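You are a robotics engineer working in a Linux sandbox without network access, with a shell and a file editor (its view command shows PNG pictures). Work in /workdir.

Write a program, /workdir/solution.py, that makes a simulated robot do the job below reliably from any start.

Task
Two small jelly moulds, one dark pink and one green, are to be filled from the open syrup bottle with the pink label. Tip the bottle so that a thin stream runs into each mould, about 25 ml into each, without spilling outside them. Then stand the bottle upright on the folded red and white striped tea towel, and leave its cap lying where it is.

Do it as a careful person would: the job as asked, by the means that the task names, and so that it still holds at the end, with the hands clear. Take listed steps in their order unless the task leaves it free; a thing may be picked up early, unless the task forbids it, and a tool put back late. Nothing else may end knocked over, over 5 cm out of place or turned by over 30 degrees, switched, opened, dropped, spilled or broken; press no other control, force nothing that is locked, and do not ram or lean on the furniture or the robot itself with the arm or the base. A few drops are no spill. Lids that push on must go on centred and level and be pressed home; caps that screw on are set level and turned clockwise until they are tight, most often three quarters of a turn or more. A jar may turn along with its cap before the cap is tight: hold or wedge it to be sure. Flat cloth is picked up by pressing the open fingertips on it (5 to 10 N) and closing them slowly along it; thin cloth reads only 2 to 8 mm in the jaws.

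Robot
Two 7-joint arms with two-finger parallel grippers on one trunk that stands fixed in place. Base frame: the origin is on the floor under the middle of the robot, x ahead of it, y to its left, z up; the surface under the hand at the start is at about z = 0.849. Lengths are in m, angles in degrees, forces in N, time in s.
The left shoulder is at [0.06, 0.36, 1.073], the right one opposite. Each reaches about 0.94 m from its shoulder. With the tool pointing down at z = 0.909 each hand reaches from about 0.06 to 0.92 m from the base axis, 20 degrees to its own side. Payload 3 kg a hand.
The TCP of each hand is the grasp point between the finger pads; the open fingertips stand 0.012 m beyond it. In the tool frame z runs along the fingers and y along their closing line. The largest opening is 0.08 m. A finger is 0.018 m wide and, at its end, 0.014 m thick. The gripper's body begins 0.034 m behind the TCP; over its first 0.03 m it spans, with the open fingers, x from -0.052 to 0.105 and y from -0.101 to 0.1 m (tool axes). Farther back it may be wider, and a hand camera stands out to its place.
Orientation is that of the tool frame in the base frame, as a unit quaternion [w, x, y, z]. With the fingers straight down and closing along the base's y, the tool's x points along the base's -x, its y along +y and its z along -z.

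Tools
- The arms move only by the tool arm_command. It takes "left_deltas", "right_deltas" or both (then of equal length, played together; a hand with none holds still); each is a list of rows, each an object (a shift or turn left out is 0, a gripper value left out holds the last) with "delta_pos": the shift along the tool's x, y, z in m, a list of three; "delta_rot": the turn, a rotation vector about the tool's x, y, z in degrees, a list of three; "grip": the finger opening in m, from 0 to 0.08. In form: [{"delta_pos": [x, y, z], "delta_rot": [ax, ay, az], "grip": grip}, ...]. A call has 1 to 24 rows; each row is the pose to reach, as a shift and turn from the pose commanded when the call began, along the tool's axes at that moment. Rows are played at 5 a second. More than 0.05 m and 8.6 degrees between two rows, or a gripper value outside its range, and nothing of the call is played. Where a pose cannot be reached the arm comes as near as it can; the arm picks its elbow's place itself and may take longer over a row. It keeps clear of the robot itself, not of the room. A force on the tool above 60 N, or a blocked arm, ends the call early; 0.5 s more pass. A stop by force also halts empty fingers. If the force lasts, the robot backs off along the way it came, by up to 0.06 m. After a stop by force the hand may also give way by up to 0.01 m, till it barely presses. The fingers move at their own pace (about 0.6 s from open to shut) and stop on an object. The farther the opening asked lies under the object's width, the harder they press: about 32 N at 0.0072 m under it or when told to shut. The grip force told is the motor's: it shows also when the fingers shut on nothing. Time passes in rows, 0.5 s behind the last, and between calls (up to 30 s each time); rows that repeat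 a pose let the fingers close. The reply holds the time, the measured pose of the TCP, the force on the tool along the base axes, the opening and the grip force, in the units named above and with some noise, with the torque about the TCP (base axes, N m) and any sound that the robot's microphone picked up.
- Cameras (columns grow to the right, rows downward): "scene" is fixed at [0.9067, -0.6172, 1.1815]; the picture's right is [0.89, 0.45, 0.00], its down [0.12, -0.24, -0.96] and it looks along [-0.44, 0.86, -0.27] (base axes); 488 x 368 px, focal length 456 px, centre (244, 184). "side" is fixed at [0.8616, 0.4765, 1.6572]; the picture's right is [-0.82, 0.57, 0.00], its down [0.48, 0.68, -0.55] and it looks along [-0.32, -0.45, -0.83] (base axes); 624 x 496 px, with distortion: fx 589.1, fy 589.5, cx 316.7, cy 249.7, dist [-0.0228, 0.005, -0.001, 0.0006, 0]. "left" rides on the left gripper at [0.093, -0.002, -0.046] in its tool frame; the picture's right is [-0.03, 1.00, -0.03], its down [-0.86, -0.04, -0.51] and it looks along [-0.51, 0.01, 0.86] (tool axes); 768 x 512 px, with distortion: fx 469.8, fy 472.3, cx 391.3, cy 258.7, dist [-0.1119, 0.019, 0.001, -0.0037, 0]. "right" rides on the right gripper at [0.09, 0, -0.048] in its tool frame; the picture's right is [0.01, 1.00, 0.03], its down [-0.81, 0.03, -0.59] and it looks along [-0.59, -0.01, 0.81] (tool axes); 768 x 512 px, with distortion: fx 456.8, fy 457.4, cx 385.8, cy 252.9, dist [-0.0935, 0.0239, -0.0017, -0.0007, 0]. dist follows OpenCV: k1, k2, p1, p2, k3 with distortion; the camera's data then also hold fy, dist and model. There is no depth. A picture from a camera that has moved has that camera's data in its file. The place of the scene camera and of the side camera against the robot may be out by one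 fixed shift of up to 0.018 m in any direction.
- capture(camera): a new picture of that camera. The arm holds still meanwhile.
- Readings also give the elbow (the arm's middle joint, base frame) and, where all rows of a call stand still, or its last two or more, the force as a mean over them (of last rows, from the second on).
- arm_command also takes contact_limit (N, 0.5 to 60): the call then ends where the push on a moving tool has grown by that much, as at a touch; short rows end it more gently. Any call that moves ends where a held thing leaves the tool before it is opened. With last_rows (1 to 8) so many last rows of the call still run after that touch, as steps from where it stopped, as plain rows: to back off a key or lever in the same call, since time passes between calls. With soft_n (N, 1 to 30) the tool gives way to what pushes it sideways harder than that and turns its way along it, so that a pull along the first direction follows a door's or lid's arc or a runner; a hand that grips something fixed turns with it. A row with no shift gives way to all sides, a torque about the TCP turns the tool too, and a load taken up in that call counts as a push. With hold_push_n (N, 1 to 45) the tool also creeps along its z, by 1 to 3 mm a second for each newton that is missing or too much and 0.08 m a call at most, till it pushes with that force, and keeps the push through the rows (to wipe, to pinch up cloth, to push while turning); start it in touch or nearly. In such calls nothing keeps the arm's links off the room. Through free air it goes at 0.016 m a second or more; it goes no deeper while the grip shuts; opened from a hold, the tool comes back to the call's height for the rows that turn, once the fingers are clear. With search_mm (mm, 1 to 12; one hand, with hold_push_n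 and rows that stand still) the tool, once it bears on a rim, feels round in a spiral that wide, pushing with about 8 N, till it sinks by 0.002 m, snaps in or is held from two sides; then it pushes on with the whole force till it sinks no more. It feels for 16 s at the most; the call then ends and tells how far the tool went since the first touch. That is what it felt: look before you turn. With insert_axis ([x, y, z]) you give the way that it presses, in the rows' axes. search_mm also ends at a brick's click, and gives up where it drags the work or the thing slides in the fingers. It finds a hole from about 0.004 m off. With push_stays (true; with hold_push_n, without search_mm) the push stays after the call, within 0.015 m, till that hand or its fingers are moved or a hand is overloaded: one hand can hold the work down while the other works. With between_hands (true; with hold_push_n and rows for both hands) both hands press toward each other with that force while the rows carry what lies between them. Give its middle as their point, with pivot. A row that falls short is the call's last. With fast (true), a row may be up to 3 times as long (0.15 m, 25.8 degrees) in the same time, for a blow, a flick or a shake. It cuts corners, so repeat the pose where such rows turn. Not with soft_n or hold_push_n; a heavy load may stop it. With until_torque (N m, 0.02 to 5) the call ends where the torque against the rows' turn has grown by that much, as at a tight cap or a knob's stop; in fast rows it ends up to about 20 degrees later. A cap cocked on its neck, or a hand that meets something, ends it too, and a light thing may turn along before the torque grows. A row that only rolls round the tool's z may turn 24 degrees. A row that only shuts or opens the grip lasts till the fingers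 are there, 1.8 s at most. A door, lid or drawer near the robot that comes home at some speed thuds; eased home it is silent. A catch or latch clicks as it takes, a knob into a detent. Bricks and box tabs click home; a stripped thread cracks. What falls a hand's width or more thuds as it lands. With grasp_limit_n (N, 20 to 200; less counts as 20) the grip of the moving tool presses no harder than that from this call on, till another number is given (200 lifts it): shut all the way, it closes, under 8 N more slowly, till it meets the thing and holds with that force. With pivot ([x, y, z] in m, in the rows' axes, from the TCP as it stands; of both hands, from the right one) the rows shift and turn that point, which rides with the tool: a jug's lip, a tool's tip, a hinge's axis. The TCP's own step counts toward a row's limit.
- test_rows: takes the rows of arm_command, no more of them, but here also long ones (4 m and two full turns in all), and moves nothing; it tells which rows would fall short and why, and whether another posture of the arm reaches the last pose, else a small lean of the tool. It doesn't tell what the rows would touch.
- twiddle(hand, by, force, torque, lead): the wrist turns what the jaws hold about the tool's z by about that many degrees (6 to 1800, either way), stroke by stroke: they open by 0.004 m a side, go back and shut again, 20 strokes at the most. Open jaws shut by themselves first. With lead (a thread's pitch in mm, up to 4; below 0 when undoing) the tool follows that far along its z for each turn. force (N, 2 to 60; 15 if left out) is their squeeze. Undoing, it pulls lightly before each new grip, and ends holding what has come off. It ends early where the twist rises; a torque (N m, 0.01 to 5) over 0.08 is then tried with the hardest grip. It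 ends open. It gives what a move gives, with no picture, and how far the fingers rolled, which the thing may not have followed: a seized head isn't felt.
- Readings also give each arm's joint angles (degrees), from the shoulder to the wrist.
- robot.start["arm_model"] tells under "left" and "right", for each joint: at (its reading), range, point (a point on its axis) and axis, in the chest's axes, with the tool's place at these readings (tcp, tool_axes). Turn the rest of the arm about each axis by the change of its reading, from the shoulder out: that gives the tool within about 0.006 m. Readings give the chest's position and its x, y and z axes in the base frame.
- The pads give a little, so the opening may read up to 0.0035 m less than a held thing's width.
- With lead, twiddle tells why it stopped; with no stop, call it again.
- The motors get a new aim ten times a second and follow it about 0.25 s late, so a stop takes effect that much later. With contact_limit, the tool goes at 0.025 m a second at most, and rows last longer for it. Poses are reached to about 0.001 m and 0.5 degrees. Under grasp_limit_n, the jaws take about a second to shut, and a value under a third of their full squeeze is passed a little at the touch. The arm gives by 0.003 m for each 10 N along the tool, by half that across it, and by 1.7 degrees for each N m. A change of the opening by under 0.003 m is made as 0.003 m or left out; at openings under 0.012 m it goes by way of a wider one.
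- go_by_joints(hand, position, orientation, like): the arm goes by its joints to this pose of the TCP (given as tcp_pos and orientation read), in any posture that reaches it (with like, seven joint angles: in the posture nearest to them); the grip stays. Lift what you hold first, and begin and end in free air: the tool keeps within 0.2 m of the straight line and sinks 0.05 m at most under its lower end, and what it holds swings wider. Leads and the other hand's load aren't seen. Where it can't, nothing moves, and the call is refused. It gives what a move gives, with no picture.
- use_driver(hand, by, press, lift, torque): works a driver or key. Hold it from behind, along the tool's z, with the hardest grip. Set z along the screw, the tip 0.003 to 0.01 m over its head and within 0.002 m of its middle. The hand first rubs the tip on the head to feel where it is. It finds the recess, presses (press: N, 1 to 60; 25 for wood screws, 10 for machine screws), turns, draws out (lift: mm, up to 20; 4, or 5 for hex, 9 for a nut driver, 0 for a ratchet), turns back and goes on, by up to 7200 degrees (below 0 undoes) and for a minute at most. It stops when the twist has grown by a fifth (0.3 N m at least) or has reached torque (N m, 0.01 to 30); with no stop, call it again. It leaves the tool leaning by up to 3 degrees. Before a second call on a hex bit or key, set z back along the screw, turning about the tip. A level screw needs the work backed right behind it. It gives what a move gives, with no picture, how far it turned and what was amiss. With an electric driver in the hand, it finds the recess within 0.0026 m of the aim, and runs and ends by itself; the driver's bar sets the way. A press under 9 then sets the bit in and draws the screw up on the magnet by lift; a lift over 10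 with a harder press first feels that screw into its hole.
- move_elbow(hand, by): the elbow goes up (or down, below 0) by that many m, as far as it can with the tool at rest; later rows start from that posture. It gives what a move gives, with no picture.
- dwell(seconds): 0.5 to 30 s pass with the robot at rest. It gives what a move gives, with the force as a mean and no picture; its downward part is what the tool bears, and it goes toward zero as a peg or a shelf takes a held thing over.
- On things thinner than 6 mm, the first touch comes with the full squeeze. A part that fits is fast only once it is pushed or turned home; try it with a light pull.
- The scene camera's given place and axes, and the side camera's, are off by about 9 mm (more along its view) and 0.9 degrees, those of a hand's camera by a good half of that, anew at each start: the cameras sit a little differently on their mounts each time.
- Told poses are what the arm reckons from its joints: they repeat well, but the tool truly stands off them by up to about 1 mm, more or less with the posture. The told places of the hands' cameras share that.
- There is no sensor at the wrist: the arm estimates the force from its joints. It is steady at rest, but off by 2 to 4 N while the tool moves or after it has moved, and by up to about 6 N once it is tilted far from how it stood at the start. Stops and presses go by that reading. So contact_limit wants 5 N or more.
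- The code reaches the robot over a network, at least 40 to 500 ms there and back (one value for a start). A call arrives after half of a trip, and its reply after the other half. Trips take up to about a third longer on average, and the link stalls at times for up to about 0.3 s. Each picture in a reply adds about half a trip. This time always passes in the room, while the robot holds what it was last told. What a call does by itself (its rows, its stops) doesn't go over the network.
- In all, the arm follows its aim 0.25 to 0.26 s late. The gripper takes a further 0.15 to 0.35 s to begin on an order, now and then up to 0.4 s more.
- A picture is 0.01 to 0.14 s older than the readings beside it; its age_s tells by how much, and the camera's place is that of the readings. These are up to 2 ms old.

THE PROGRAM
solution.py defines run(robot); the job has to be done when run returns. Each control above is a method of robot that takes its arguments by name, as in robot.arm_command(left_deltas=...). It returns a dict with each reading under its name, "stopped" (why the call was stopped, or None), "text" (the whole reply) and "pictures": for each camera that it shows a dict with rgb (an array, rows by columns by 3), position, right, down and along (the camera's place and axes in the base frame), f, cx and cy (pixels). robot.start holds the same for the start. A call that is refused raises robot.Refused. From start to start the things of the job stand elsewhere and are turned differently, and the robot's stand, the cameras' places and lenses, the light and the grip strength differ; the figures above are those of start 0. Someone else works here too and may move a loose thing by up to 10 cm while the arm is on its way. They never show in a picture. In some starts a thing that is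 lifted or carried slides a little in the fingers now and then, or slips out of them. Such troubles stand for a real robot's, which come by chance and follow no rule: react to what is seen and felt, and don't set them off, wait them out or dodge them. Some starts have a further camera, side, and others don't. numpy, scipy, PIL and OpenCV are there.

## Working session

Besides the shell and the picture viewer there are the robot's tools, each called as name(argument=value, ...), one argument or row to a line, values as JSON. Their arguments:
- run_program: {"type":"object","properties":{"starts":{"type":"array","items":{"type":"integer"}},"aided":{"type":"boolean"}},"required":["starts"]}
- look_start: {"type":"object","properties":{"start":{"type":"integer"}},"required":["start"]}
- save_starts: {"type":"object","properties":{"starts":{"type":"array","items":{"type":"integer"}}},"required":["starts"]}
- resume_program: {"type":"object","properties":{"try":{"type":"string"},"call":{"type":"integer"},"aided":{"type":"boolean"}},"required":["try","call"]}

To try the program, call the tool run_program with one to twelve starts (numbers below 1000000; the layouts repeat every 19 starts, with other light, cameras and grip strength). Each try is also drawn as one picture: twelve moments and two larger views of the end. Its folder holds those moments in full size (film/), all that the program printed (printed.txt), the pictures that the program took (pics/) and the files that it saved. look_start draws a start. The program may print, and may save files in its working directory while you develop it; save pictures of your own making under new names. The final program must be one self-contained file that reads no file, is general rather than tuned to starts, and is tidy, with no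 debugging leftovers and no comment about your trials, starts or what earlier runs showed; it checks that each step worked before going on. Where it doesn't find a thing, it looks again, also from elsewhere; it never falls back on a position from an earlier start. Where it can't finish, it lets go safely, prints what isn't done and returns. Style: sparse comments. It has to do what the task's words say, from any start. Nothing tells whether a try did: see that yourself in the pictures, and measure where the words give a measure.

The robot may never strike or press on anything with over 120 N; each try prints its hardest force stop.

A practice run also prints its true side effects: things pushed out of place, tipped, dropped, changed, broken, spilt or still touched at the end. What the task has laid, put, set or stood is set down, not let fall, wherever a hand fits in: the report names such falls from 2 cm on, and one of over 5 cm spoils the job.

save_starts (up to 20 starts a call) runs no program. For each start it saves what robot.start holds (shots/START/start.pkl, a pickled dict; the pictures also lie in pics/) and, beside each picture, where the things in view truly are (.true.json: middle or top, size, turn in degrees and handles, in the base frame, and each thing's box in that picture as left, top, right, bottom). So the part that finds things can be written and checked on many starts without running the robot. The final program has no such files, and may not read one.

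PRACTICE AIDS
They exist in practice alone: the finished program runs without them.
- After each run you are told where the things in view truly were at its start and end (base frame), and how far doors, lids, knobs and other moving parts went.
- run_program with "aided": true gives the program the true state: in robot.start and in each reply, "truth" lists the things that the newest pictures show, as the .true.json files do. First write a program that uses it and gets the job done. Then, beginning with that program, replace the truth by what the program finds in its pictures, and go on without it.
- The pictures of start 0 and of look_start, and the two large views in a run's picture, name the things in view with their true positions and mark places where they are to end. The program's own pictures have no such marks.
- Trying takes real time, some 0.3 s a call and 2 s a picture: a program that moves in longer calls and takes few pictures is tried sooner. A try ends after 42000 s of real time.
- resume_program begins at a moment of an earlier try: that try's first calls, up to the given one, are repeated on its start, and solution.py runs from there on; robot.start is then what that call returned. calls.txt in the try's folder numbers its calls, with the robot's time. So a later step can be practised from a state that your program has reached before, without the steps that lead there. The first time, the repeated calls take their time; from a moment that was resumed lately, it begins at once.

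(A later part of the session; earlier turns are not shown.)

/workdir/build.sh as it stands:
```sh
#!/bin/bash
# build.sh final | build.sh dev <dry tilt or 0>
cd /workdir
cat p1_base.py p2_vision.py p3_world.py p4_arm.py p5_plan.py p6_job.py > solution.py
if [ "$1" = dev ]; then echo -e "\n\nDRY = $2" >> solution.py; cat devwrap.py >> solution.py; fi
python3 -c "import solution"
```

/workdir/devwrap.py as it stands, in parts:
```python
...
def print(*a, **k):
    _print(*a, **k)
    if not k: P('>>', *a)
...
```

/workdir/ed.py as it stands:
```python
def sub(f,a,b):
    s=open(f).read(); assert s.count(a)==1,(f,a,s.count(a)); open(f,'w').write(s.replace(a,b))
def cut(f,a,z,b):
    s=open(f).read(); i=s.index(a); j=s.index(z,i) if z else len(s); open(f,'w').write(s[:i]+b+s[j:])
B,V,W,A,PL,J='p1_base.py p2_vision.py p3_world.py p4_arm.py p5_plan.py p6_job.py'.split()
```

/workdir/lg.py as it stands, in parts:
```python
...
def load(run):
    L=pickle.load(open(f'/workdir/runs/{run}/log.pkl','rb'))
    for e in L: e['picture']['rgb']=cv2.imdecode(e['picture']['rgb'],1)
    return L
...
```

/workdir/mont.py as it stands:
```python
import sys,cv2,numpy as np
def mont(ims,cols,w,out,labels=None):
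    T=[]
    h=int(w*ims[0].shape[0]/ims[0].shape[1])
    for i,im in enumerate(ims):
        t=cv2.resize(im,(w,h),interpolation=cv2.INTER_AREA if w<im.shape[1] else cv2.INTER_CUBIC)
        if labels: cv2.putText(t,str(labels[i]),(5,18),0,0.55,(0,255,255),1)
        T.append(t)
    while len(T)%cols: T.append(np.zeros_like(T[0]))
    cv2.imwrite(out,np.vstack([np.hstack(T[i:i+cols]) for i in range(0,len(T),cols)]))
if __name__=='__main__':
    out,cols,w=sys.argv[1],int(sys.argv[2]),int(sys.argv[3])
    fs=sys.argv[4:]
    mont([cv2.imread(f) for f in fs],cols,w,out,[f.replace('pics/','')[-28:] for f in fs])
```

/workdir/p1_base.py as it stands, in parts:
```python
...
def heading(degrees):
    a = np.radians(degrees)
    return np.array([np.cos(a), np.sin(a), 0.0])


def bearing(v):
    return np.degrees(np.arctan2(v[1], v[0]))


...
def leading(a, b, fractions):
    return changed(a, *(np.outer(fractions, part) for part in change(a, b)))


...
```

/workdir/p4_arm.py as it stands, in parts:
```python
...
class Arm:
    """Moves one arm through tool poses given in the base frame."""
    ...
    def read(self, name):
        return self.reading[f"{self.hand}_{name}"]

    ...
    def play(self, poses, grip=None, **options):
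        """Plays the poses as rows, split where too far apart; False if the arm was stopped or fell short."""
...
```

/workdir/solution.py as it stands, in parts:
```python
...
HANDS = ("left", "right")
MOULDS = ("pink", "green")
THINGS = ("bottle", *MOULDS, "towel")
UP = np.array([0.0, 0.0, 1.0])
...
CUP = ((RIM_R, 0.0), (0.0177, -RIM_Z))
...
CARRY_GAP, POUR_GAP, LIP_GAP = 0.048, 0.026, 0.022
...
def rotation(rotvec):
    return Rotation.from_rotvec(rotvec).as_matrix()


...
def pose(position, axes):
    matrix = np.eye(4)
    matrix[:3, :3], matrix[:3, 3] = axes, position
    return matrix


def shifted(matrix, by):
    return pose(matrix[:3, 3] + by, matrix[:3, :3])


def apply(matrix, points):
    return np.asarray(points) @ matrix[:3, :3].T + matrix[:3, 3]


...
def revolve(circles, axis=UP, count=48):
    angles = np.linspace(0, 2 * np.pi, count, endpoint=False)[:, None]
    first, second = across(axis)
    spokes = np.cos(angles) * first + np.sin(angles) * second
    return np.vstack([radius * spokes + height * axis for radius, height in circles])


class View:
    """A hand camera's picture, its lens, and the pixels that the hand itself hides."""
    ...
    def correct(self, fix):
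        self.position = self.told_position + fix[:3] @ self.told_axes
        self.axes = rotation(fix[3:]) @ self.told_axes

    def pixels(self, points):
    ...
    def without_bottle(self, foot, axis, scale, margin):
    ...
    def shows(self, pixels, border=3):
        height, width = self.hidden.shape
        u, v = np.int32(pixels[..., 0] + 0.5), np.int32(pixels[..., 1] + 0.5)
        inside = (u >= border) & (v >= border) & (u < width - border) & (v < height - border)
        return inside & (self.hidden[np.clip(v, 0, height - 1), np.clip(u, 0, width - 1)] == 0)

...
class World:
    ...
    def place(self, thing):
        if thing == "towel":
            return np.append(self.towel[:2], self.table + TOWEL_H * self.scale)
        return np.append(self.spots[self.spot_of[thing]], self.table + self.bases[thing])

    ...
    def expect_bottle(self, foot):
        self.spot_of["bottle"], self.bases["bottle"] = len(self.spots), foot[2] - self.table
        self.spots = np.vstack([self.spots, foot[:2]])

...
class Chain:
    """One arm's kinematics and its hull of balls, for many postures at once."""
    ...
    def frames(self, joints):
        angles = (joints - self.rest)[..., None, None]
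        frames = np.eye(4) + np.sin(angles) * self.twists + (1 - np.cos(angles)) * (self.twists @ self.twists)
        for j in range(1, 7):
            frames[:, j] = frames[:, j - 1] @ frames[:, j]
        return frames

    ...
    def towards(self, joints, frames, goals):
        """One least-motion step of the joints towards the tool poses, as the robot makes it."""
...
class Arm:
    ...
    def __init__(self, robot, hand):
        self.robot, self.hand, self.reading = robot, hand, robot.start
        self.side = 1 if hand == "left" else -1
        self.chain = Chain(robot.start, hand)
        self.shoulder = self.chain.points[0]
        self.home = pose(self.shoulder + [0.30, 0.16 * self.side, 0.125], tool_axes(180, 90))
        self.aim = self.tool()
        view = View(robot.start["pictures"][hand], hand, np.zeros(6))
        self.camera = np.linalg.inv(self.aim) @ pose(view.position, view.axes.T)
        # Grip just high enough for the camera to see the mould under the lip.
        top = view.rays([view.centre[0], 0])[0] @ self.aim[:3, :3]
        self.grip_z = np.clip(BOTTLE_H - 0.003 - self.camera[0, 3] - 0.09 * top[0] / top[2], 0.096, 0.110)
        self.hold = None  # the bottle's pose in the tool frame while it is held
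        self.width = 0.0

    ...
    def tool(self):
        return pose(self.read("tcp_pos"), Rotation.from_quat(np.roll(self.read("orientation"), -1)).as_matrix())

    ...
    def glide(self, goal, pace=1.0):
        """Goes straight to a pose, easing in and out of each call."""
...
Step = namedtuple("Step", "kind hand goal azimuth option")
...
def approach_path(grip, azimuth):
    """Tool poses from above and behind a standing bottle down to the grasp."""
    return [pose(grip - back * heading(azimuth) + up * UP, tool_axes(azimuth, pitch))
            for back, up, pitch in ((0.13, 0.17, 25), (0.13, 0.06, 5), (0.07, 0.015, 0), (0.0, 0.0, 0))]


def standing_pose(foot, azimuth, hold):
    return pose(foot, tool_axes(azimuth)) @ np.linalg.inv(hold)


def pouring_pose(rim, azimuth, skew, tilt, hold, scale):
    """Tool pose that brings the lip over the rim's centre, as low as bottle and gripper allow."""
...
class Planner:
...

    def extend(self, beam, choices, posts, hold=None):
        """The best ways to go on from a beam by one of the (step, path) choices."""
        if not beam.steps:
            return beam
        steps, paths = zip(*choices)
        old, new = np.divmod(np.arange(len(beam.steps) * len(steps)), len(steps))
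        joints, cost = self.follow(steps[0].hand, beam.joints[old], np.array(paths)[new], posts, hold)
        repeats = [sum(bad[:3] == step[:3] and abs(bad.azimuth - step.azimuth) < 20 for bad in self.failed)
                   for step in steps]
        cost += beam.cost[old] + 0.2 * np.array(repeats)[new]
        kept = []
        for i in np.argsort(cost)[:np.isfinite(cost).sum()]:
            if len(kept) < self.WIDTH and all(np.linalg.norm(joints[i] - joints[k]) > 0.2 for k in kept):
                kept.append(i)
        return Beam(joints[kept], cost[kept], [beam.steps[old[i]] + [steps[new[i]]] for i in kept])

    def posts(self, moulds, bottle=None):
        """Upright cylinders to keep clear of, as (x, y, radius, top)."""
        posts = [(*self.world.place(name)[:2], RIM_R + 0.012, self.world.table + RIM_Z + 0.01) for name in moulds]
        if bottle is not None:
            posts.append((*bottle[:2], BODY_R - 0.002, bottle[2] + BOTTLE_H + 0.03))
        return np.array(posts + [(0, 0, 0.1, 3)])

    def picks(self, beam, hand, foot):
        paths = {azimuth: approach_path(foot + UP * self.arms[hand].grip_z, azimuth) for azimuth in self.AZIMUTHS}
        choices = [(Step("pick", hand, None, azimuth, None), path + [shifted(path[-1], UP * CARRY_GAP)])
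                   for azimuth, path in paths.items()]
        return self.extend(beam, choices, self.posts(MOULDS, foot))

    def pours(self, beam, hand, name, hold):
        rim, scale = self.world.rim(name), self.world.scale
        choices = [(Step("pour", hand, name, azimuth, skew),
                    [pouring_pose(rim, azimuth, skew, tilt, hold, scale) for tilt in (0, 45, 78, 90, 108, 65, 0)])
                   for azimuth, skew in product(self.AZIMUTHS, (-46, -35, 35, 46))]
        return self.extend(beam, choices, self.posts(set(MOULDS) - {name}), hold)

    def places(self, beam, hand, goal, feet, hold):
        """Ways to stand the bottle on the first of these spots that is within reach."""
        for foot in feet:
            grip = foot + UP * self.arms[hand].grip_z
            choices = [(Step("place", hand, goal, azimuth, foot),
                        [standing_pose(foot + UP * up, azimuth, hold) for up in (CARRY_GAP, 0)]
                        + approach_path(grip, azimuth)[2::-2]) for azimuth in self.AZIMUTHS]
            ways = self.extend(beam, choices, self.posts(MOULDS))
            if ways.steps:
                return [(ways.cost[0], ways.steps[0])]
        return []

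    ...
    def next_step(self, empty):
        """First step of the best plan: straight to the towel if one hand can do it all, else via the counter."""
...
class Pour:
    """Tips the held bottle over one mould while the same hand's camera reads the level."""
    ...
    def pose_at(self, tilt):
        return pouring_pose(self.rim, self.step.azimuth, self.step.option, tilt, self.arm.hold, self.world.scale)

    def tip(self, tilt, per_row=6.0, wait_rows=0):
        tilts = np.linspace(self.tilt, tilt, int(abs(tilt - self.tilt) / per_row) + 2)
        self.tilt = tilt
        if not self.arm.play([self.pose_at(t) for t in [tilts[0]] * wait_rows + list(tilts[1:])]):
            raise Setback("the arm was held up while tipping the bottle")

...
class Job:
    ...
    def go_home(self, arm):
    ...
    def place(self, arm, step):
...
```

```bash
cd /workdir && python3 - <<'EOF'
from ed import *
sub(A,"""        self.aim = self.tool()
        view = View(robot.start["pictures"][hand], hand, np.zeros(6))
""","""        self.aim = self.first_pose = self.tool()
        view = self.first_view = View(robot.start["pictures"][hand], hand, np.zeros(6))
""")
sub(PL,'''    def extend(self, beam, choices, posts, hold=None):
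        """The best ways to go on from a beam by one of the (step, path) choices."""
        if not beam.steps:
            return beam
        steps, paths = zip(*choices)
''','''    def extend(self, beam, choices, posts, hold=None):
        """The best ways to go on from a beam by one of the (step, path, drawback) choices."""
        if not beam.steps:
            return beam
        steps, paths, drawbacks = zip(*choices)
''')
sub(PL,"cost += beam.cost[old] + 0.2 * np.array(repeats)[new]","cost += beam.cost[old] + (drawbacks + 0.2 * np.array(repeats))[new]")
sub(PL,"path + [shifted(path[-1], UP * CARRY_GAP)])","path + [shifted(path[-1], UP * CARRY_GAP)], 0)")
sub(PL,"+ approach_path(grip, azimuth)[2::-2]) for","+ approach_path(grip, azimuth)[2::-2], 0) for")
cut(PL,"    def pours(self","    def places(",'''    def skews(self, arm, hold):
        """Sideways angles of tipping that leave the mould in view past the neck, as (drawback, angle)."""
        scale, bottle, ranked = self.world.scale, arm.first_pose @ hold, []
        arm.first_view.correct(self.world.fixes[arm.hand])
        view = arm.first_view.without_bottle(bottle[:3, 3], bottle[:3, 0], scale, 0.001)
        for skew in (-57, -46, -35, 35, 46, 57):
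            tools = [pouring_pose(np.zeros(3), 0, skew, tilt, hold, scale) for tilt in (50, 65, 90, 100)]
            shares = [view.shows(view.pixels(apply(mould, scale * revolve(CUP[:1]))), 5).mean()
                      for mould in arm.first_pose @ np.linalg.inv(tools)]
            hidden = max((0.6 - min(shares[:2])) / 0.24, (0.18 - min(shares[2:])) / 0.11, 0)
            ranked.append((0.5 * hidden ** 2 + 0.15 * (abs(skew) > 50), skew))
        return [choice for choice in sorted(ranked)[:4] if choice[0] <= 0.5] or [min(ranked)]

    def pours(self, beam, hand, name, hold):
        rim, scale = self.world.rim(name), self.world.scale
        choices = [(Step("pour", hand, name, azimuth, skew),
                    [pouring_pose(rim, azimuth, skew, tilt, hold, scale) for tilt in (0, 45, 78, 90, 108, 65, 0)],
                    drawback)
                   for azimuth, (drawback, skew) in product(self.AZIMUTHS, self.skews(self.arms[hand], hold))]
        return self.extend(beam, choices, self.posts(set(MOULDS) - {name}), hold)

''')
EOF
cat > t35.py <<'EOF'
# offline whole-job planning with a kinematic fake robot, extreme camera mounts
import os; os.environ['OMP_NUM_THREADS']=os.environ['OPENBLAS_NUM_THREADS']='1'
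from lg import *
from multiprocessing import Pool
import time
LAY={}
for run in sorted(os.listdir('runs')):
    k=int(run.split('start')[1])
    if run[:3] in('009','010','012','015','016','017') and os.path.exists(f'runs/{run}/log.pkl') and k%19 not in LAY:
        L=pickle.load(open(f'runs/{run}/log.pkl','rb')); e=[e for e in L if len(e.get('places',()))==4 and e['hold'] is not None]
        if e: LAY[k%19]=(e[0]['places'],e[0]['table'])
class Fake:
    def __init__(s,st): s.start=st; s.r=dict(st); s.ch={h:Chain(st,h) for h in HANDS}
    def arm_command(s,**kw):
        h='left' if 'left_deltas' in kw else 'right'; c=s.ch[h]; q=np.radians([s.r[h+'_joint angles']]); base=s.job.arms[h].aim
        for d in kw[h+'_deltas']:
            g=base@pose(d['delta_pos'],rotation(np.radians(d['delta_rot'])))
            for _ in range(2): q=c.towards(q,c.frames(q),g[None])
        s.r=dict(s.r,stopped=None); s.r[h+'_joint angles']=np.degrees(q[0]); s.r[h+'_tcp_pos']=g[:3,3]; s.r[h+'_orientation']=np.roll(Rotation.from_matrix(g[:3,:3]).as_quat(),1)
        return s.r
def go(a):
    k,ys=a; R=Fake(pickle.load(open(f'shots/{k}/start.pkl','rb'))); j=R.job=Job(R); w=j.world; pl,w.table=LAY[k]
    w.spots=np.array([pl[t][:2] for t in THINGS[:3]]); w.spot_of=dict(zip(THINGS,range(3))); w.towel=pl['towel']; w.overviews=[0]
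    import lg; lg.roughness=lambda *a:0.02
    for (h,arm),y in zip(j.arms.items(),ys): w.fixes[h]=np.array([y-arm.camera[1,3],0,0,0,0,0]); arm.glide(arm.home)
    out=[]
    try:
        for _ in range(12):
            s=j.planner.next_step(j.empty); arm=j.arms[s.hand]
            if s.kind=='pick':
                for g in approach_path(w.place('bottle')+UP*arm.grip_z,s.azimuth): arm.glide(g)
                arm.hold=pose([-arm.grip_z,0,0],np.eye(3)); arm.glide(shifted(arm.aim,UP*CARRY_GAP)); out.append(s.hand[0].upper())
            elif s.kind=='pour':
                p=Pour(arm,w,s); arm.glide(p.pose_at(0)); p.tip(100); p.tip(0); j.empty.discard(s.goal); out.append(f'{s.goal[0]}{s.option}')
            else:
                for u in (CARRY_GAP,0): arm.glide(standing_pose(s.option+UP*u,s.azimuth,arm.hold))
                arm.hold=None; w.expect_bottle(s.option); arm.glide(approach_path(s.option+UP*arm.grip_z,s.azimuth)[0]); j.go_home(arm); out.append(s.goal[0].upper())
                if s.goal=='towel': break
        else: out.append('LOOP!')
    except GiveUp: out.append('GIVEUP!')
    return ' '.join(out)
if __name__=='__main__':
    Y=((0,0),(-.011,-.011),(.011,.011),(-.011,.011),(.011,-.011)); ks=sorted(LAY); print(ks)
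    with Pool(os.cpu_count()) as p: res=p.map(go,[(k,y) for k in ks for y in Y],1)
    for i,k in enumerate(ks): print(k,' | '.join(res[i*len(Y):(i+1)*len(Y)]))
EOF
time python3 t35.py
```

```text
[0, 1, 2, 3, 4, 5, 6, 7, 8, 9, 10, 11, 12, 13, 14, 15, 16, 17, 18]
0 L g-46 p35 T | L g46 p35 T | L g-46 p-46 T | L g46 p35 T | R p46 g35 T
1 L g46 p35 T | L g46 p46 T | L p-46 g-46 T | L g46 p46 T | L p-46 g-46 T
2 L g-46 p-46 T | L g-35 p35 T | L g-46 p-46 T | L g-35 p35 T | L g-46 p-46 T
3 L p46 g46 T | L p46 g46 T | L p-46 g35 T | L p46 g46 T | L p-46 g35 T
4 L p35 g46 T | L p35 g46 T | L p-35 g-46 T | L p35 g46 T | R p46 g46 T
5 L p-35 g35 T | L g35 p46 T | L p-35 g-46 T | L g35 p46 T | L p-35 g-46 T
6 L g-46 p-46 T | L g46 p35 T | L g-46 p-46 T | L g46 p35 T | L g-46 p-46 T
7 L p46 g46 C R T | L p46 g46 C R T | L p-46 g-35 C R T | L p46 g46 C R T | L p-46 g-35 C R T
8 R p35 g46 T | R p35 g46 T | R g-46 p-35 T | R g-46 p-35 T | R p35 g46 T
9 R g46 p35 C L T | R g35 p35 C L T | R p-35 g-46 C L T | R p-35 g-46 C L T | R g35 p35 C L T
10 L g-35 p35 T | L g35 p46 T | L p-46 g-35 T | L g35 p46 T | L p-46 g-35 T
11 R g35 p35 T | R g35 p35 T | R g-35 p-35 T | R g-35 p-35 T | R g35 p35 T
12 R g46 p46 T | R g46 p46 T | R g-46 p-46 T | R g-46 p-46 T | R g46 p46 T
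13 L p46 g46 C R T | L p46 g46 C R T | L p46 g46 C R T | L p46 g46 C R T | L p46 g46 C R T
14 L p35 C R g-46 C L T | L p35 C R g-57 C L T | L p-46 C R g-46 C L T | L p35 C R g-46 C L T | L p-46 C R g-57 C L T
15 L p35 g35 T | L p35 g46 T | L p-35 g-46 T | L p35 g46 T | L p-35 g-46 T
16 L p-46 g46 T | L p46 g46 T | L p-46 g-46 T | L p46 g46 T | L p-46 g-46 T
17 R g-46 p35 T | R p35 g46 T | R p-35 g-46 T | R p-35 g-46 T | R p35 g46 T
18 R g-46 p46 T | R g57 p46 T | R g-46 p-57 T | R g-46 p-57 T | R g57 p46 T
real	1m52.456s
user	3m36.470s
sys	0m1.087s
```

```bash
cd /workdir && ./build.sh dev 0 && sed -i 's/for skew in (-57, -46, -35, 35, 46, 57):/for skew in (-57, 57):/' solution.py && grep -n "for skew in" solution.py
```

```text
854:        for skew in (-57, 57):
```

run_program(
  starts=[37,33,24,27],
  aided=true,
)

```text
start 37: the program ran to its end; ended at 148 s after 68 calls; force stops 0; side effects: rose syrup bottle tipped; spilled 14 ml or g; rose syrup bottle is still touched; something was spilt; picture: runs/020_start37/film.png
truly, at the start (base frame, m): table rose syrup bottle middle [0.481, -0.263, 0.972], turned -160.0 degrees; pink jelly mould middle [0.358, -0.497, 0.892], turned 87.0 degrees; green jelly mould middle [0.261, -0.606, 0.892], turned 30.0 degrees; folded tea towel middle [0.561, -0.73, 0.886]
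truly, at the end (base frame, m): table rose syrup bottle middle [0.38, -0.508, 1.195], turned -92.0 degrees; pink jelly mould middle [0.358, -0.497, 0.892], turned 87.0 degrees; green jelly mould middle [0.261, -0.606, 0.892], turned 30.0 degrees; folded tea towel middle [0.561, -0.73, 0.886]
truly, parts that move: scale pan slides from 0 (shut) to 24 (open) mm: 2 at the start, 2 to 2 on the way, 2 at the end
Not done (lost from sight: bottle): the green mould isn't filled, the pink mould isn't filled, the bottle isn't on the towel.

start 33: the program ran to its end; ended at 247 s after 197 calls; force stops 0; side effects: none; picture: runs/020_start33/film.png
truly, at the start (base frame, m): table rose syrup bottle middle [0.61, 0.496, 0.985], turned -32.0 degrees; pink jelly mould middle [0.749, 0.271, 0.903], turned 112.0 degrees; green jelly mould middle [0.925, -0.102, 0.903], turned -18.0 degrees; folded tea towel middle [0.937, 0.106, 0.897]
truly, at the end (base frame, m): table rose syrup bottle middle [0.938, 0.104, 0.995], turned -114.0 degrees; pink jelly mould middle [0.749, 0.271, 0.903], turned 112.0 degrees; green jelly mould middle [0.925, -0.102, 0.903], turned -18.0 degrees; folded tea towel middle [0.937, 0.106, 0.896]
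truly, parts that move: sink window first slat turns from 0 (shut) to 70 (open) degrees: 60 at the start, 60 to 60 on the way, 60 at the end; sink window second slat turns from 0 (shut) to 70 (open) degrees: 60 at the start, 60 to 60 on the way, 60 at the end; sink window third slat turns from 0 (shut) to 70 (open) degrees: 60 at the start, 60 to 60 on the way, 60 at the end; sink window fourth slat turns from 0 (shut) to 70 (open) degrees: 60 at the start, 60 to 60 on the way, 60 at the end
The pink mould holds about 26.5 ml.
The green mould holds about 26.0 ml.
Done: both moulds are filled and the bottle stands on the towel.

start 24: the program ran to its end; ended at 159 s after 156 calls; force stops 0; side effects: none; picture: runs/020_start24/film.png
truly, at the start (base frame, m): table rose syrup bottle middle [0.667, 0.302, 0.963], turned -68.0 degrees; pink jelly mould middle [0.655, 0.084, 0.882], turned 67.0 degrees; green jelly mould middle [0.589, -0.097, 0.882], turned -18.0 degrees; folded tea towel middle [0.901, 0.312, 0.877]
truly, at the end (base frame, m): table rose syrup bottle middle [0.902, 0.312, 0.973], turned -98.0 degrees; pink jelly mould middle [0.655, 0.084, 0.882], turned 67.0 degrees; green jelly mould middle [0.589, -0.097, 0.882], turned -18.0 degrees; folded tea towel middle [0.901, 0.312, 0.876]
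truly, parts that move: sink window third slat turns from 0 (shut) to 70 (open) degrees: 60 at the start, 60 to 60 on the way, 60 at the end; sink window second slat turns from 0 (shut) to 70 (open) degrees: 60 at the start, 60 to 60 on the way, 60 at the end; sink window first slat turns from 0 (shut) to 70 (open) degrees: 60 at the start, 60 to 60 on the way, 60 at the end
The pink mould holds about 25.3 ml.
The green mould holds about 25.8 ml.
Done: both moulds are filled and the bottle stands on the towel.

start 27: the program ran to its end; ended at 175 s after 118 calls; force stops 0; side effects: none; picture: runs/020_start27/film.png
truly, at the start (base frame, m): table rose syrup bottle middle [0.586, -0.136, 0.974], turned -91.0 degrees; pink jelly mould middle [0.671, -0.197, 0.893], turned 148.0 degrees; green jelly mould middle [0.394, -0.426, 0.893], turned -30.0 degrees; folded tea towel middle [0.813, -0.488, 0.887]
truly, at the end (base frame, m): table rose syrup bottle middle [0.806, -0.488, 0.984], turned -75.0 degrees; pink jelly mould middle [0.671, -0.197, 0.893], turned 148.0 degrees; green jelly mould middle [0.394, -0.426, 0.893], turned -30.0 degrees; folded tea towel middle [0.813, -0.488, 0.886]; scale pan middle [0.708, 0.74, 1.074], slid to 0.002 (shut 0.0, open 0.024)
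truly, parts that move: scale pan slides from 0 (shut) to 24 (open) mm: 2 at the start, 2 to 2 on the way, 2 at the end; sink window first slat turns from 0 (shut) to 70 (open) degrees: 60 at the start, 60 to 60 on the way, 60 at the end; sink window second slat turns from 0 (shut) to 70 (open) degrees: 60 at the start, 60 to 60 on the way, 60 at the end; sink window third slat turns from 0 (shut) to 70 (open) degrees: 60 at the start, 60 to 60 on the way, 60 at the end; sink window fourth slat turns from 0 (shut) to 70 (open) degrees: 60 at the start, 60 to 60 on the way, 60 at the end
The pink mould holds about 25.7 ml.
The green mould holds about 27.0 ml.
Done: both moulds are filled and the bottle stands on the towel.
```

```bash
cd /workdir; cut -c1-190 runs/020_start37/trace.txt; sed -n 18,45p runs/020_start37/calls.txt | tr '\n' ';'
```

```text
   7.3    13 #1 l -pink -green z-878.0 s1.000 n0 [0. 0. 0. 0. 0. 0.]
   7.3    13 #1 r pink[3.  1.8] -green z0.1 s1.000 n1 [0. 0. 0. 0. 0. 0.]
   7.3    13 #1 l -pink -green z0.1 s1.000 n1 [0. 0. 0. 0. 0. 0.]
   7.3    13 #1 r pink[4.2 1.3] -green z-3.7 s1.012 n1 [-0.  -0.   0.  -0.3 -0.2  0.6]
   7.3    13 #1 l -bottle -towel z-3.7 s1.012 n1 [ 0.  0.  0.  0. -0. -0.]
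   7.3    13 #1 r bottle[2.4 0.6] towel[-3.6  2.7] z-3.8 s1.009 n2 [-0.   0.   0.  -1.3 -0.9  0.1]
   7.3    14 #1 l -bottle -towel z-3.8 s1.009 n2 [0. 0. 0. 0. 0. 0.]
   7.3    14 #1 r bottle[2.7 1.1] towel[-0.7  2.8] z-4.4 s1.009 n2 [-0.   0.   0.  -1.7 -1.   0.9]
  11.2    20 #2 l -pink -green z-4.4 s1.009 n2 [0. 0. 0. 0. 0. 0.]
  11.2    20 #2 l -bottle -towel z-4.4 s1.009 n2 [0. 0. 0. 0. 0. 0.]
  17.6    29 #3 r -pink -green z-4.4 s1.009 n2 [-0.   0.   0.  -1.7 -1.   0.9]
  17.6    29 #3 r -bottle -towel z-4.4 s1.009 n2 [-0.   0.   0.  -1.7 -1.   0.9]
  23.9    39 #4 l -pink -green z-4.4 s1.009 n2 [0. 0. 0. 0. 0. 0.]
  23.9    39 #4 l -bottle -towel z-4.4 s1.009 n2 [0. 0. 0. 0. 0. 0.]
  30.3    49 #5 r pink[ 1.2 -0.1] green[0.4 0.2] z-4.6 s1.011 n3 [-1.5 -1.9 -1.3 -3.  -0.6  0.8]
  30.3    49 #5 r -bottle towel[-1.6  2.2] z-4.6 s1.011 n3 [-1.5 -1.9 -1.3 -3.  -0.6  0.8]
  33.8    55 STEP call 17 pick right None 120 None
  37.0    60 #6 r bottle[ 0.1 -0.3] -pink -green -towel z-5.0 s1.011 n3 [-1.4 -1.8 -1.3 -3.3 -0.6  1. ]
  44.8    71 #7 r bottle[ 0.8 -0.4] pink[ 1.4 -0.4] -green -towel z-4.2 s1.012 n3 [-1.3 -1.2 -2.4 -2.3  1.   0.7]
  50.1    79 STEP call 23 pick right None 120 None
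  55.2    88 #8 r bottle[-0.   0.4] -pink -green z-1.6 s1.011 n3 [-1.  -0.1 -4.4 -1.9 -0.3  3.4]
  57.2    92 #9 r bottle[0.  0.4] z-1.6 s1.010 n3 [-1.3 -0.2 -4.4 -1.4 -1.   3.5]
  59.3    96 #10 r bottle[0.  0.4] z-1.6 s1.010 n3 [-1.4 -0.2 -4.3 -1.7 -1.4  3.6]
  63.8   103 grip 0.0544 38.2 z 0.1001 [1.6, 1.6, 1.5] foot None
  65.5   108 #11 held [-18.1   0.    0.7] [0. 0.] 0.0542
  67.0   113 #12 held [-18.1   0.    0.7] [ 0. -0.] 0.0542
  71.7   125 STOPPED stopped in row 13 (right hand): the force on the tool change [0.4, -0.3, -1.5] [-0.6, 1.0, 0.4]
  73.5   138 grip 0.08 0.0 z 0.1001 [-0.7, 0.4, 0.2] foot None
  75.3   146 TRUE MOVE bottle [ 38. -66. 157.]
  77.4   147 #13 r -bottle -towel z-1.6 s1.010 n4 [-1.4 -0.2 -4.3 -1.7 -1.4  3.6]
  78.9   178 TRUE MOVE bottle [-163. -112.   15.]
  83.2   203 TRUE MOVE bottle [-18. -14.   0.]
  84.2   283 TRUE MOVE bottle [ 11. 217. -24.]
  86.7   289 #14 r -bottle -pink -green -towel z-1.6 s1.010 n4 [-1.4 -0.2 -4.3 -1.7 -1.4  3.6]
  86.7   382 TRUE MOVE bottle [ -12. -218.   24.]
  89.5   559 TRUE MOVE bottle [ 71. 279.  -8.]
  94.5   562 #15 r -bottle pink[ 1.2 -0. ] -green -towel z-1.6 s1.010 n4 [-1.4 -0.1 -4.4 -1.9 -1.2  3.8]
  94.5   615 TRUE MOVE bottle [ -71. -279.    8.]
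  99.9   686 TRUE MOVE bottle [105. 271.  -5.]
 102.9   689 #16 r -bottle pink[ 1.1 -0. ] green[ 0.6 -0.2] -towel z-1.5 s1.009 n4 [-1.6 -0.1 -4.1 -2.2 -2.   3.7]
 102.9   725 TRUE MOVE bottle [-105. -271.    5.]
 106.3   805 TRUE MOVE bottle [ 99. 198.  -7.]
 111.7   807 #17 r -bottle -pink -green -towel z-1.5 s1.009 n4 [-1.6 -0.1 -4.1 -2.2 -2.   3.7]
 111.7   853 TRUE MOVE bottle [ -98. -198.    8.]
 123.0   878 #18 l -bottle pink[ 1.2 -0. ] green[ 0.6 -0.2] towel[-5.7  6.7] z-1.5 s1.009 n4 [-1.4 -0.7 -0.6 -1.   1.3 -0.2]
 135.7   915 #19 l -bottle -pink -green -towel z-1.5 s1.009 n4 [-1.4 -0.7 -0.6 -1.   1.3 -0.2]
 142.8   935 >> Not done (lost from sight: bottle): the green mould isn't filled, the pink mould isn't filled, the bottle isn't on the towel.
 144.2   939 grip 0.08 0.1 z 0.11 [-0.9, -2.0, -1.7] foot None
 146.7   945 grip 0.08 0.0 z 0.1001 [-2.2, 0.9, -0.2] foot None
 147.7   947 END tilt 90
18 37.0 s arm_command;19 37.1 s capture;20 39.8 s arm_command;21 44.8 s arm_command;22 44.9 s capture;23 50.1 s arm_command;24 55.2 s arm_command;25 55.3 s capture;26 57.2 s arm_command;27 57.4 s capture;28 59.3 s arm_command;29 59.4 s capture;30 61.3 s arm_command;31 63.8 s arm_command;32 65.5 s arm_command;33 65.7 s capture;34 67.0 s arm_command;35 67.1 s capture;36 68.4 s arm_command;37 71.7 s arm_command;38 73.5 s arm_command;39 75.3 s arm_command;40 77.4 s arm_command;41 77.5 s capture;42 78.9 s arm_command;43 83.2 s arm_command;44 84.2 s arm_command;45 86.7 s arm_command;
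```

View /workdir/runs/020_start37/film.png

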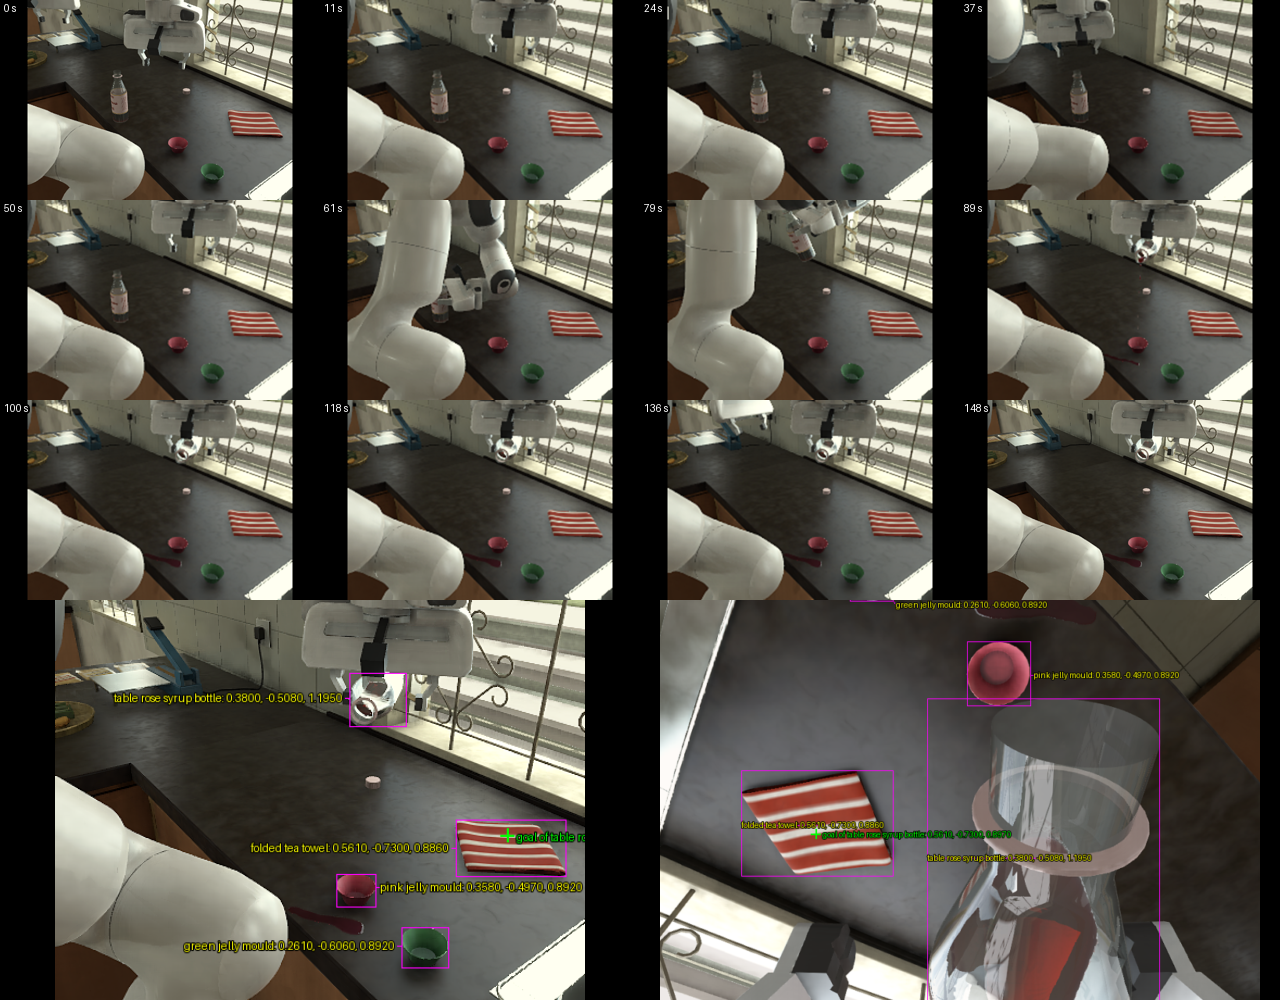

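```bash
cd /workdir && python3 lg.py 2 768 020_start37:10-14; for r in runs/0{09,10,12,15,16,17,20}_*; do python3 - $r <<'EOF'
import re,sys
try: T=open(sys.argv[1]+'/trace.txt').read()
except: sys.exit()
s=float(re.findall(r' s(\d\.\d+) ',T)[-1]); g=[(float(a),float(b)) for a,b in re.findall(r'grip (0\.0[56]\d*) ([\d.]+)',T)]
h=[float(x) for x in re.findall(r'held \[\s*(-?[\d.]+)',T)]
print(sys.argv[1][5:].replace('_start',':'),' '.join(f'{b:.0f}N/{56.8*s-1000*a:.1f}' for a,b in g),f'sl{min(h or [0]):.0f}',end=' | ')
EOF
done; python3 - <<'EOF'
import pickle
L=pickle.load(open('/workdir/runs/020_start37/log.pkl','rb'))
import numpy as np; np.set_printoptions(precision=1,suppress=True)
print()
for i in (10,11,12,13,14,17):
    e=L[i]; t=e['true'].get('bottle'); print(i,(np.linalg.inv(e['tool'])@np.append(t['centre'],1))[:3]*1000,t.get('tilt'),e['last']['right_force'],e['last']['right_opening'])
EOF
```

```text
010:1  sl0 | 010:11  sl0 | 010:13  sl0 | 010:14 47N/2.9 48N/2.0 47N/2.9 sl-1 | 010:18 32N/2.4 sl-0 | 010:2 27N/1.8 sl-32 | 010:4 40N/2.6 sl-1 | 010:6 33N/2.6 sl0 | 010:7 39N/2.3 sl-14 | 010:8 45N/2.9 sl-1 | 010:9  sl0 | 012:20 42N/1.7 sl-1 | 012:21 49N/3.2 sl-0 | 012:26 25N/1.8 25N/1.8 sl-7 | 012:28  sl0 | 012:30 41N/2.0 sl-1 | 012:31 40N/1.8 sl-1 | 012:32 47N/1.6 47N/2.0 sl-2 | 015:20 42N/1.6 sl0 | 015:21 49N/3.2 sl-0 | 015:26 25N/1.8 26N/1.8 sl-8 | 015:28 22N/1.6 22N/1.6 sl-4 | 015:32 47N/1.9 46N/2.2 sl0 | 015:7 39N/3.1 38N/3.1 38N/3.1 sl0 | 016:60 26N/2.0 sl-0 | 016:61 20N/2.4 sl-0 | 016:62 41N/2.1 sl0 | 016:63 31N/2.5 sl0 | 016:65 45N/2.0 sl-0 | 016:67 22N/3.1 sl0 | 016:71 39N/1.8 39N/2.8 38N/1.9 sl0 | 016:72 24N/1.9 sl-0 | 017:38 34N/2.5 sl-0 | 017:39 21N/1.8 sl-4 | 017:40 39N/1.9 sl0 | 017:42 32N/2.5 sl0 | 017:44 42N/2.4 42N/3.0 sl-27 | 017:47 23N/1.3 23N/1.3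 23N/2.9 sl-2 | 017:49 37N/2.4 sl-0 | 017:53 24N/1.9 sl-0 | 017:54 36N/2.8 sl-0 | 017:55 24N/1.9 sl-0 | 020:24 45N/2.3 sl-0 | 020:27 36N/2.2 sl-0 | 020:33 28N/1.7 28N/2.1 28N/1.7 sl0 | 020:37 38N/2.9 sl-18 | 
10 [-19.2   0.1  68.8] 0 [0.9, 2.6, 0.5] 0.08
11 [-21.3  -0.6  -0.3] 0 [2.1, 1.0, -3.5] 0.0542
12 [-21.6  -0.4  -0.8] 1 [-0.3, 3.3, -3.6] 0.0542
13 [-22.5  11.5  -3.4] 25 [-0.5, 1.2, -1.0] 0.08
14 [-20.8  11.8   1.6] 95 [-1.4, 0.4, -1.7] 0.08
17 [-22.9  13.4   2.2] 59 [-1.9, 0.7, -1.9] 0.08Traceback (most recent call last):
  File "<stdin>", line 4, in <module>
IndexError: list index out of range
```

View /workdir/v/a.png

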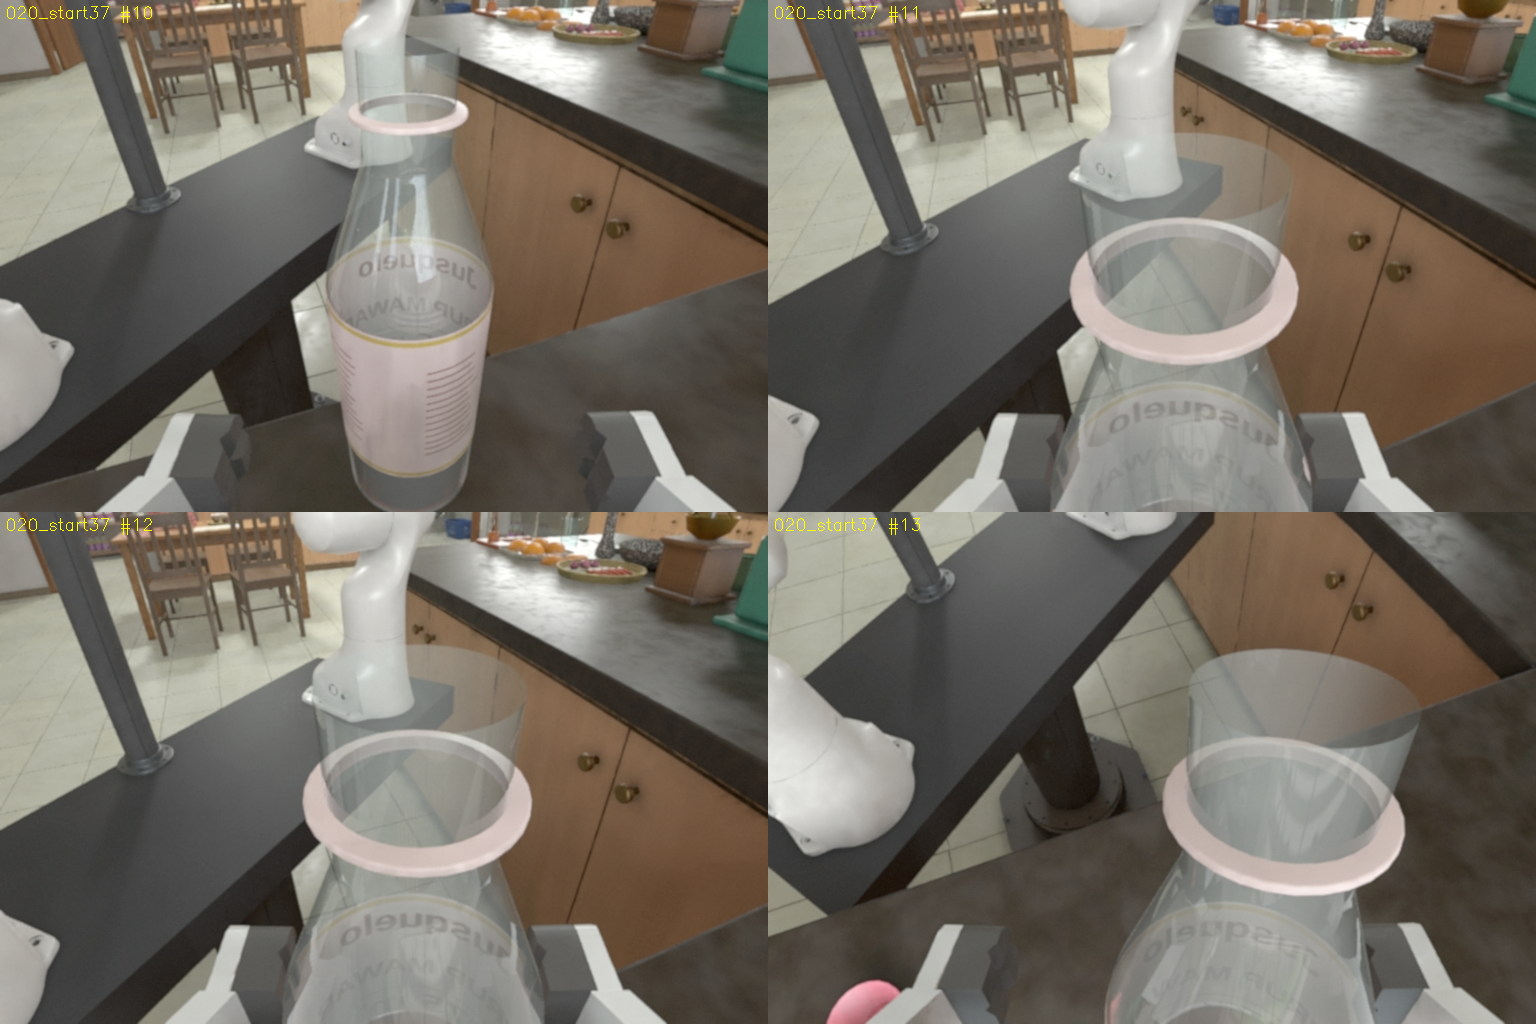

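```bash
cd /workdir && grep -B3 -A3 "TRUE MOVE" runs/016_start62/trace.txt | cut -c1-150; cat p1_base.py p2_vision.py p3_world.py p4_arm.py > lib.txt; cat lib.txt - > solution.py <<'EOF'
np.set_printoptions(precision=1,suppress=True)
def run(robot):
    robot.start.setdefault('arm_model',None)
    r=robot.start; arm=Arm.__new__(Arm); arm.robot,arm.hand,arm.reading,arm.hold=robot,'right',r,None; arm.aim=arm.tool()
    def rep(n):
        c=robot.capture(camera='right'); t=[t for t in c['truth'] if 'bottle' in t['name']]
        print(n,(np.linalg.inv(arm.tool())@np.append(t[0]['centre'],1))[:3]*1000,np.array(t[0]['centre'])*1000,t[0].get('tilt'),arm.read('force'),arm.read('opening'),(arm.reading.get('stopped') or '')[:18])
    rep('start'); a=arm.aim
    for d in (0.004,0.008,0.012,0.018):
        arm.play(leading(arm.aim,shifted(a,-UP*d),np.linspace(0,1,5)[1:]),contact_limit=25); rep(f'down {d}')
    arm.glide(shifted(arm.aim,-0.03*heading(bearing(arm.aim[:3,2]))),0.3); rep('back')
EOF
```

```text
 170.3  1583 #48 l -pink -green towel[0.  1.4] z-0.8 s1.004 n3 [-2.3 -2.  -3.6  2.2 -2.2  2.3]
 174.3  1591 #49 held [-0. -0. -0.] [ 0. -0.] 0.0541
 180.6  1607 STOPPED stopped in row 16 (left hand): the force on the tool changed [0.3, -2.0, 0.6] [0.2, 0.3, -0.4]
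 180.6  1615 TRUE MOVE towel [ 6. -4.  0.]
 183.0  1615 grip 0.0801 0.1 z 0.096 [0.8, -2.3, -1.9] foot None
 187.4  1627 #50 l bottle[-0.8  0.5] towel[-1.5 -0.8] z-0.8 s1.004 n4 [-2.3 -2.  -3.5  2.3 -1.9  2.2]
 197.8  1640 >> Done: both moulds are filled and the bottle stands on the towel.
```

resume_program(
  try="020_start37",
  call=38,
  aided=true,
)

```text
start 37: the program ran to its end; ended at 82 s after 11 calls; force stops 0; side effects: the hand isn't clear of rose syrup bottle; picture: runs/021_start37/film.png
truly, at the start (base frame, m): table rose syrup bottle middle [0.481, -0.263, 0.972], turned -160.0 degrees; pink jelly mould middle [0.358, -0.497, 0.892], turned 87.0 degrees; green jelly mould middle [0.261, -0.606, 0.892], turned 30.0 degrees; folded tea towel middle [0.561, -0.73, 0.886]
truly, at the end (base frame, m): table rose syrup bottle middle [0.493, -0.264, 0.972], turned -149.0 degrees; pink jelly mould middle [0.358, -0.497, 0.892], turned 87.0 degrees; green jelly mould middle [0.261, -0.606, 0.892], turned 30.0 degrees; folded tea towel middle [0.561, -0.73, 0.886]; lid middle [0.756, -0.464, 0.886], turned -161.0 degrees
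start [-21.9  11.2  -6.3] [ 494. -263.  972.] 1 [-0.7, 0.4, 0.2] 0.08 
down 0.004 [-21.8  11.5  -6.4] [ 494. -263.  972.] 1 [-3.0, -1.1, 13.1] 0.0798 
down 0.008 [-20.8  10.8  -7. ] [ 495. -263.  972.] 1 [-0.8, 0.4, 19.6] 0.08 
down 0.012 [-9.4  9.4 -6.6] [ 493. -264.  972.] 0 [-0.6, 1.2, 0.1] 0.08 
down 0.018 [-4.   9.3 -6.3] [ 493. -264.  972.] 0 [0.5, 1.4, -0.3] 0.08 
back [-3.3  9.7 23.3] [ 493. -264.  972.] 0 [0.4, 3.8, 0.0] 0.08
```

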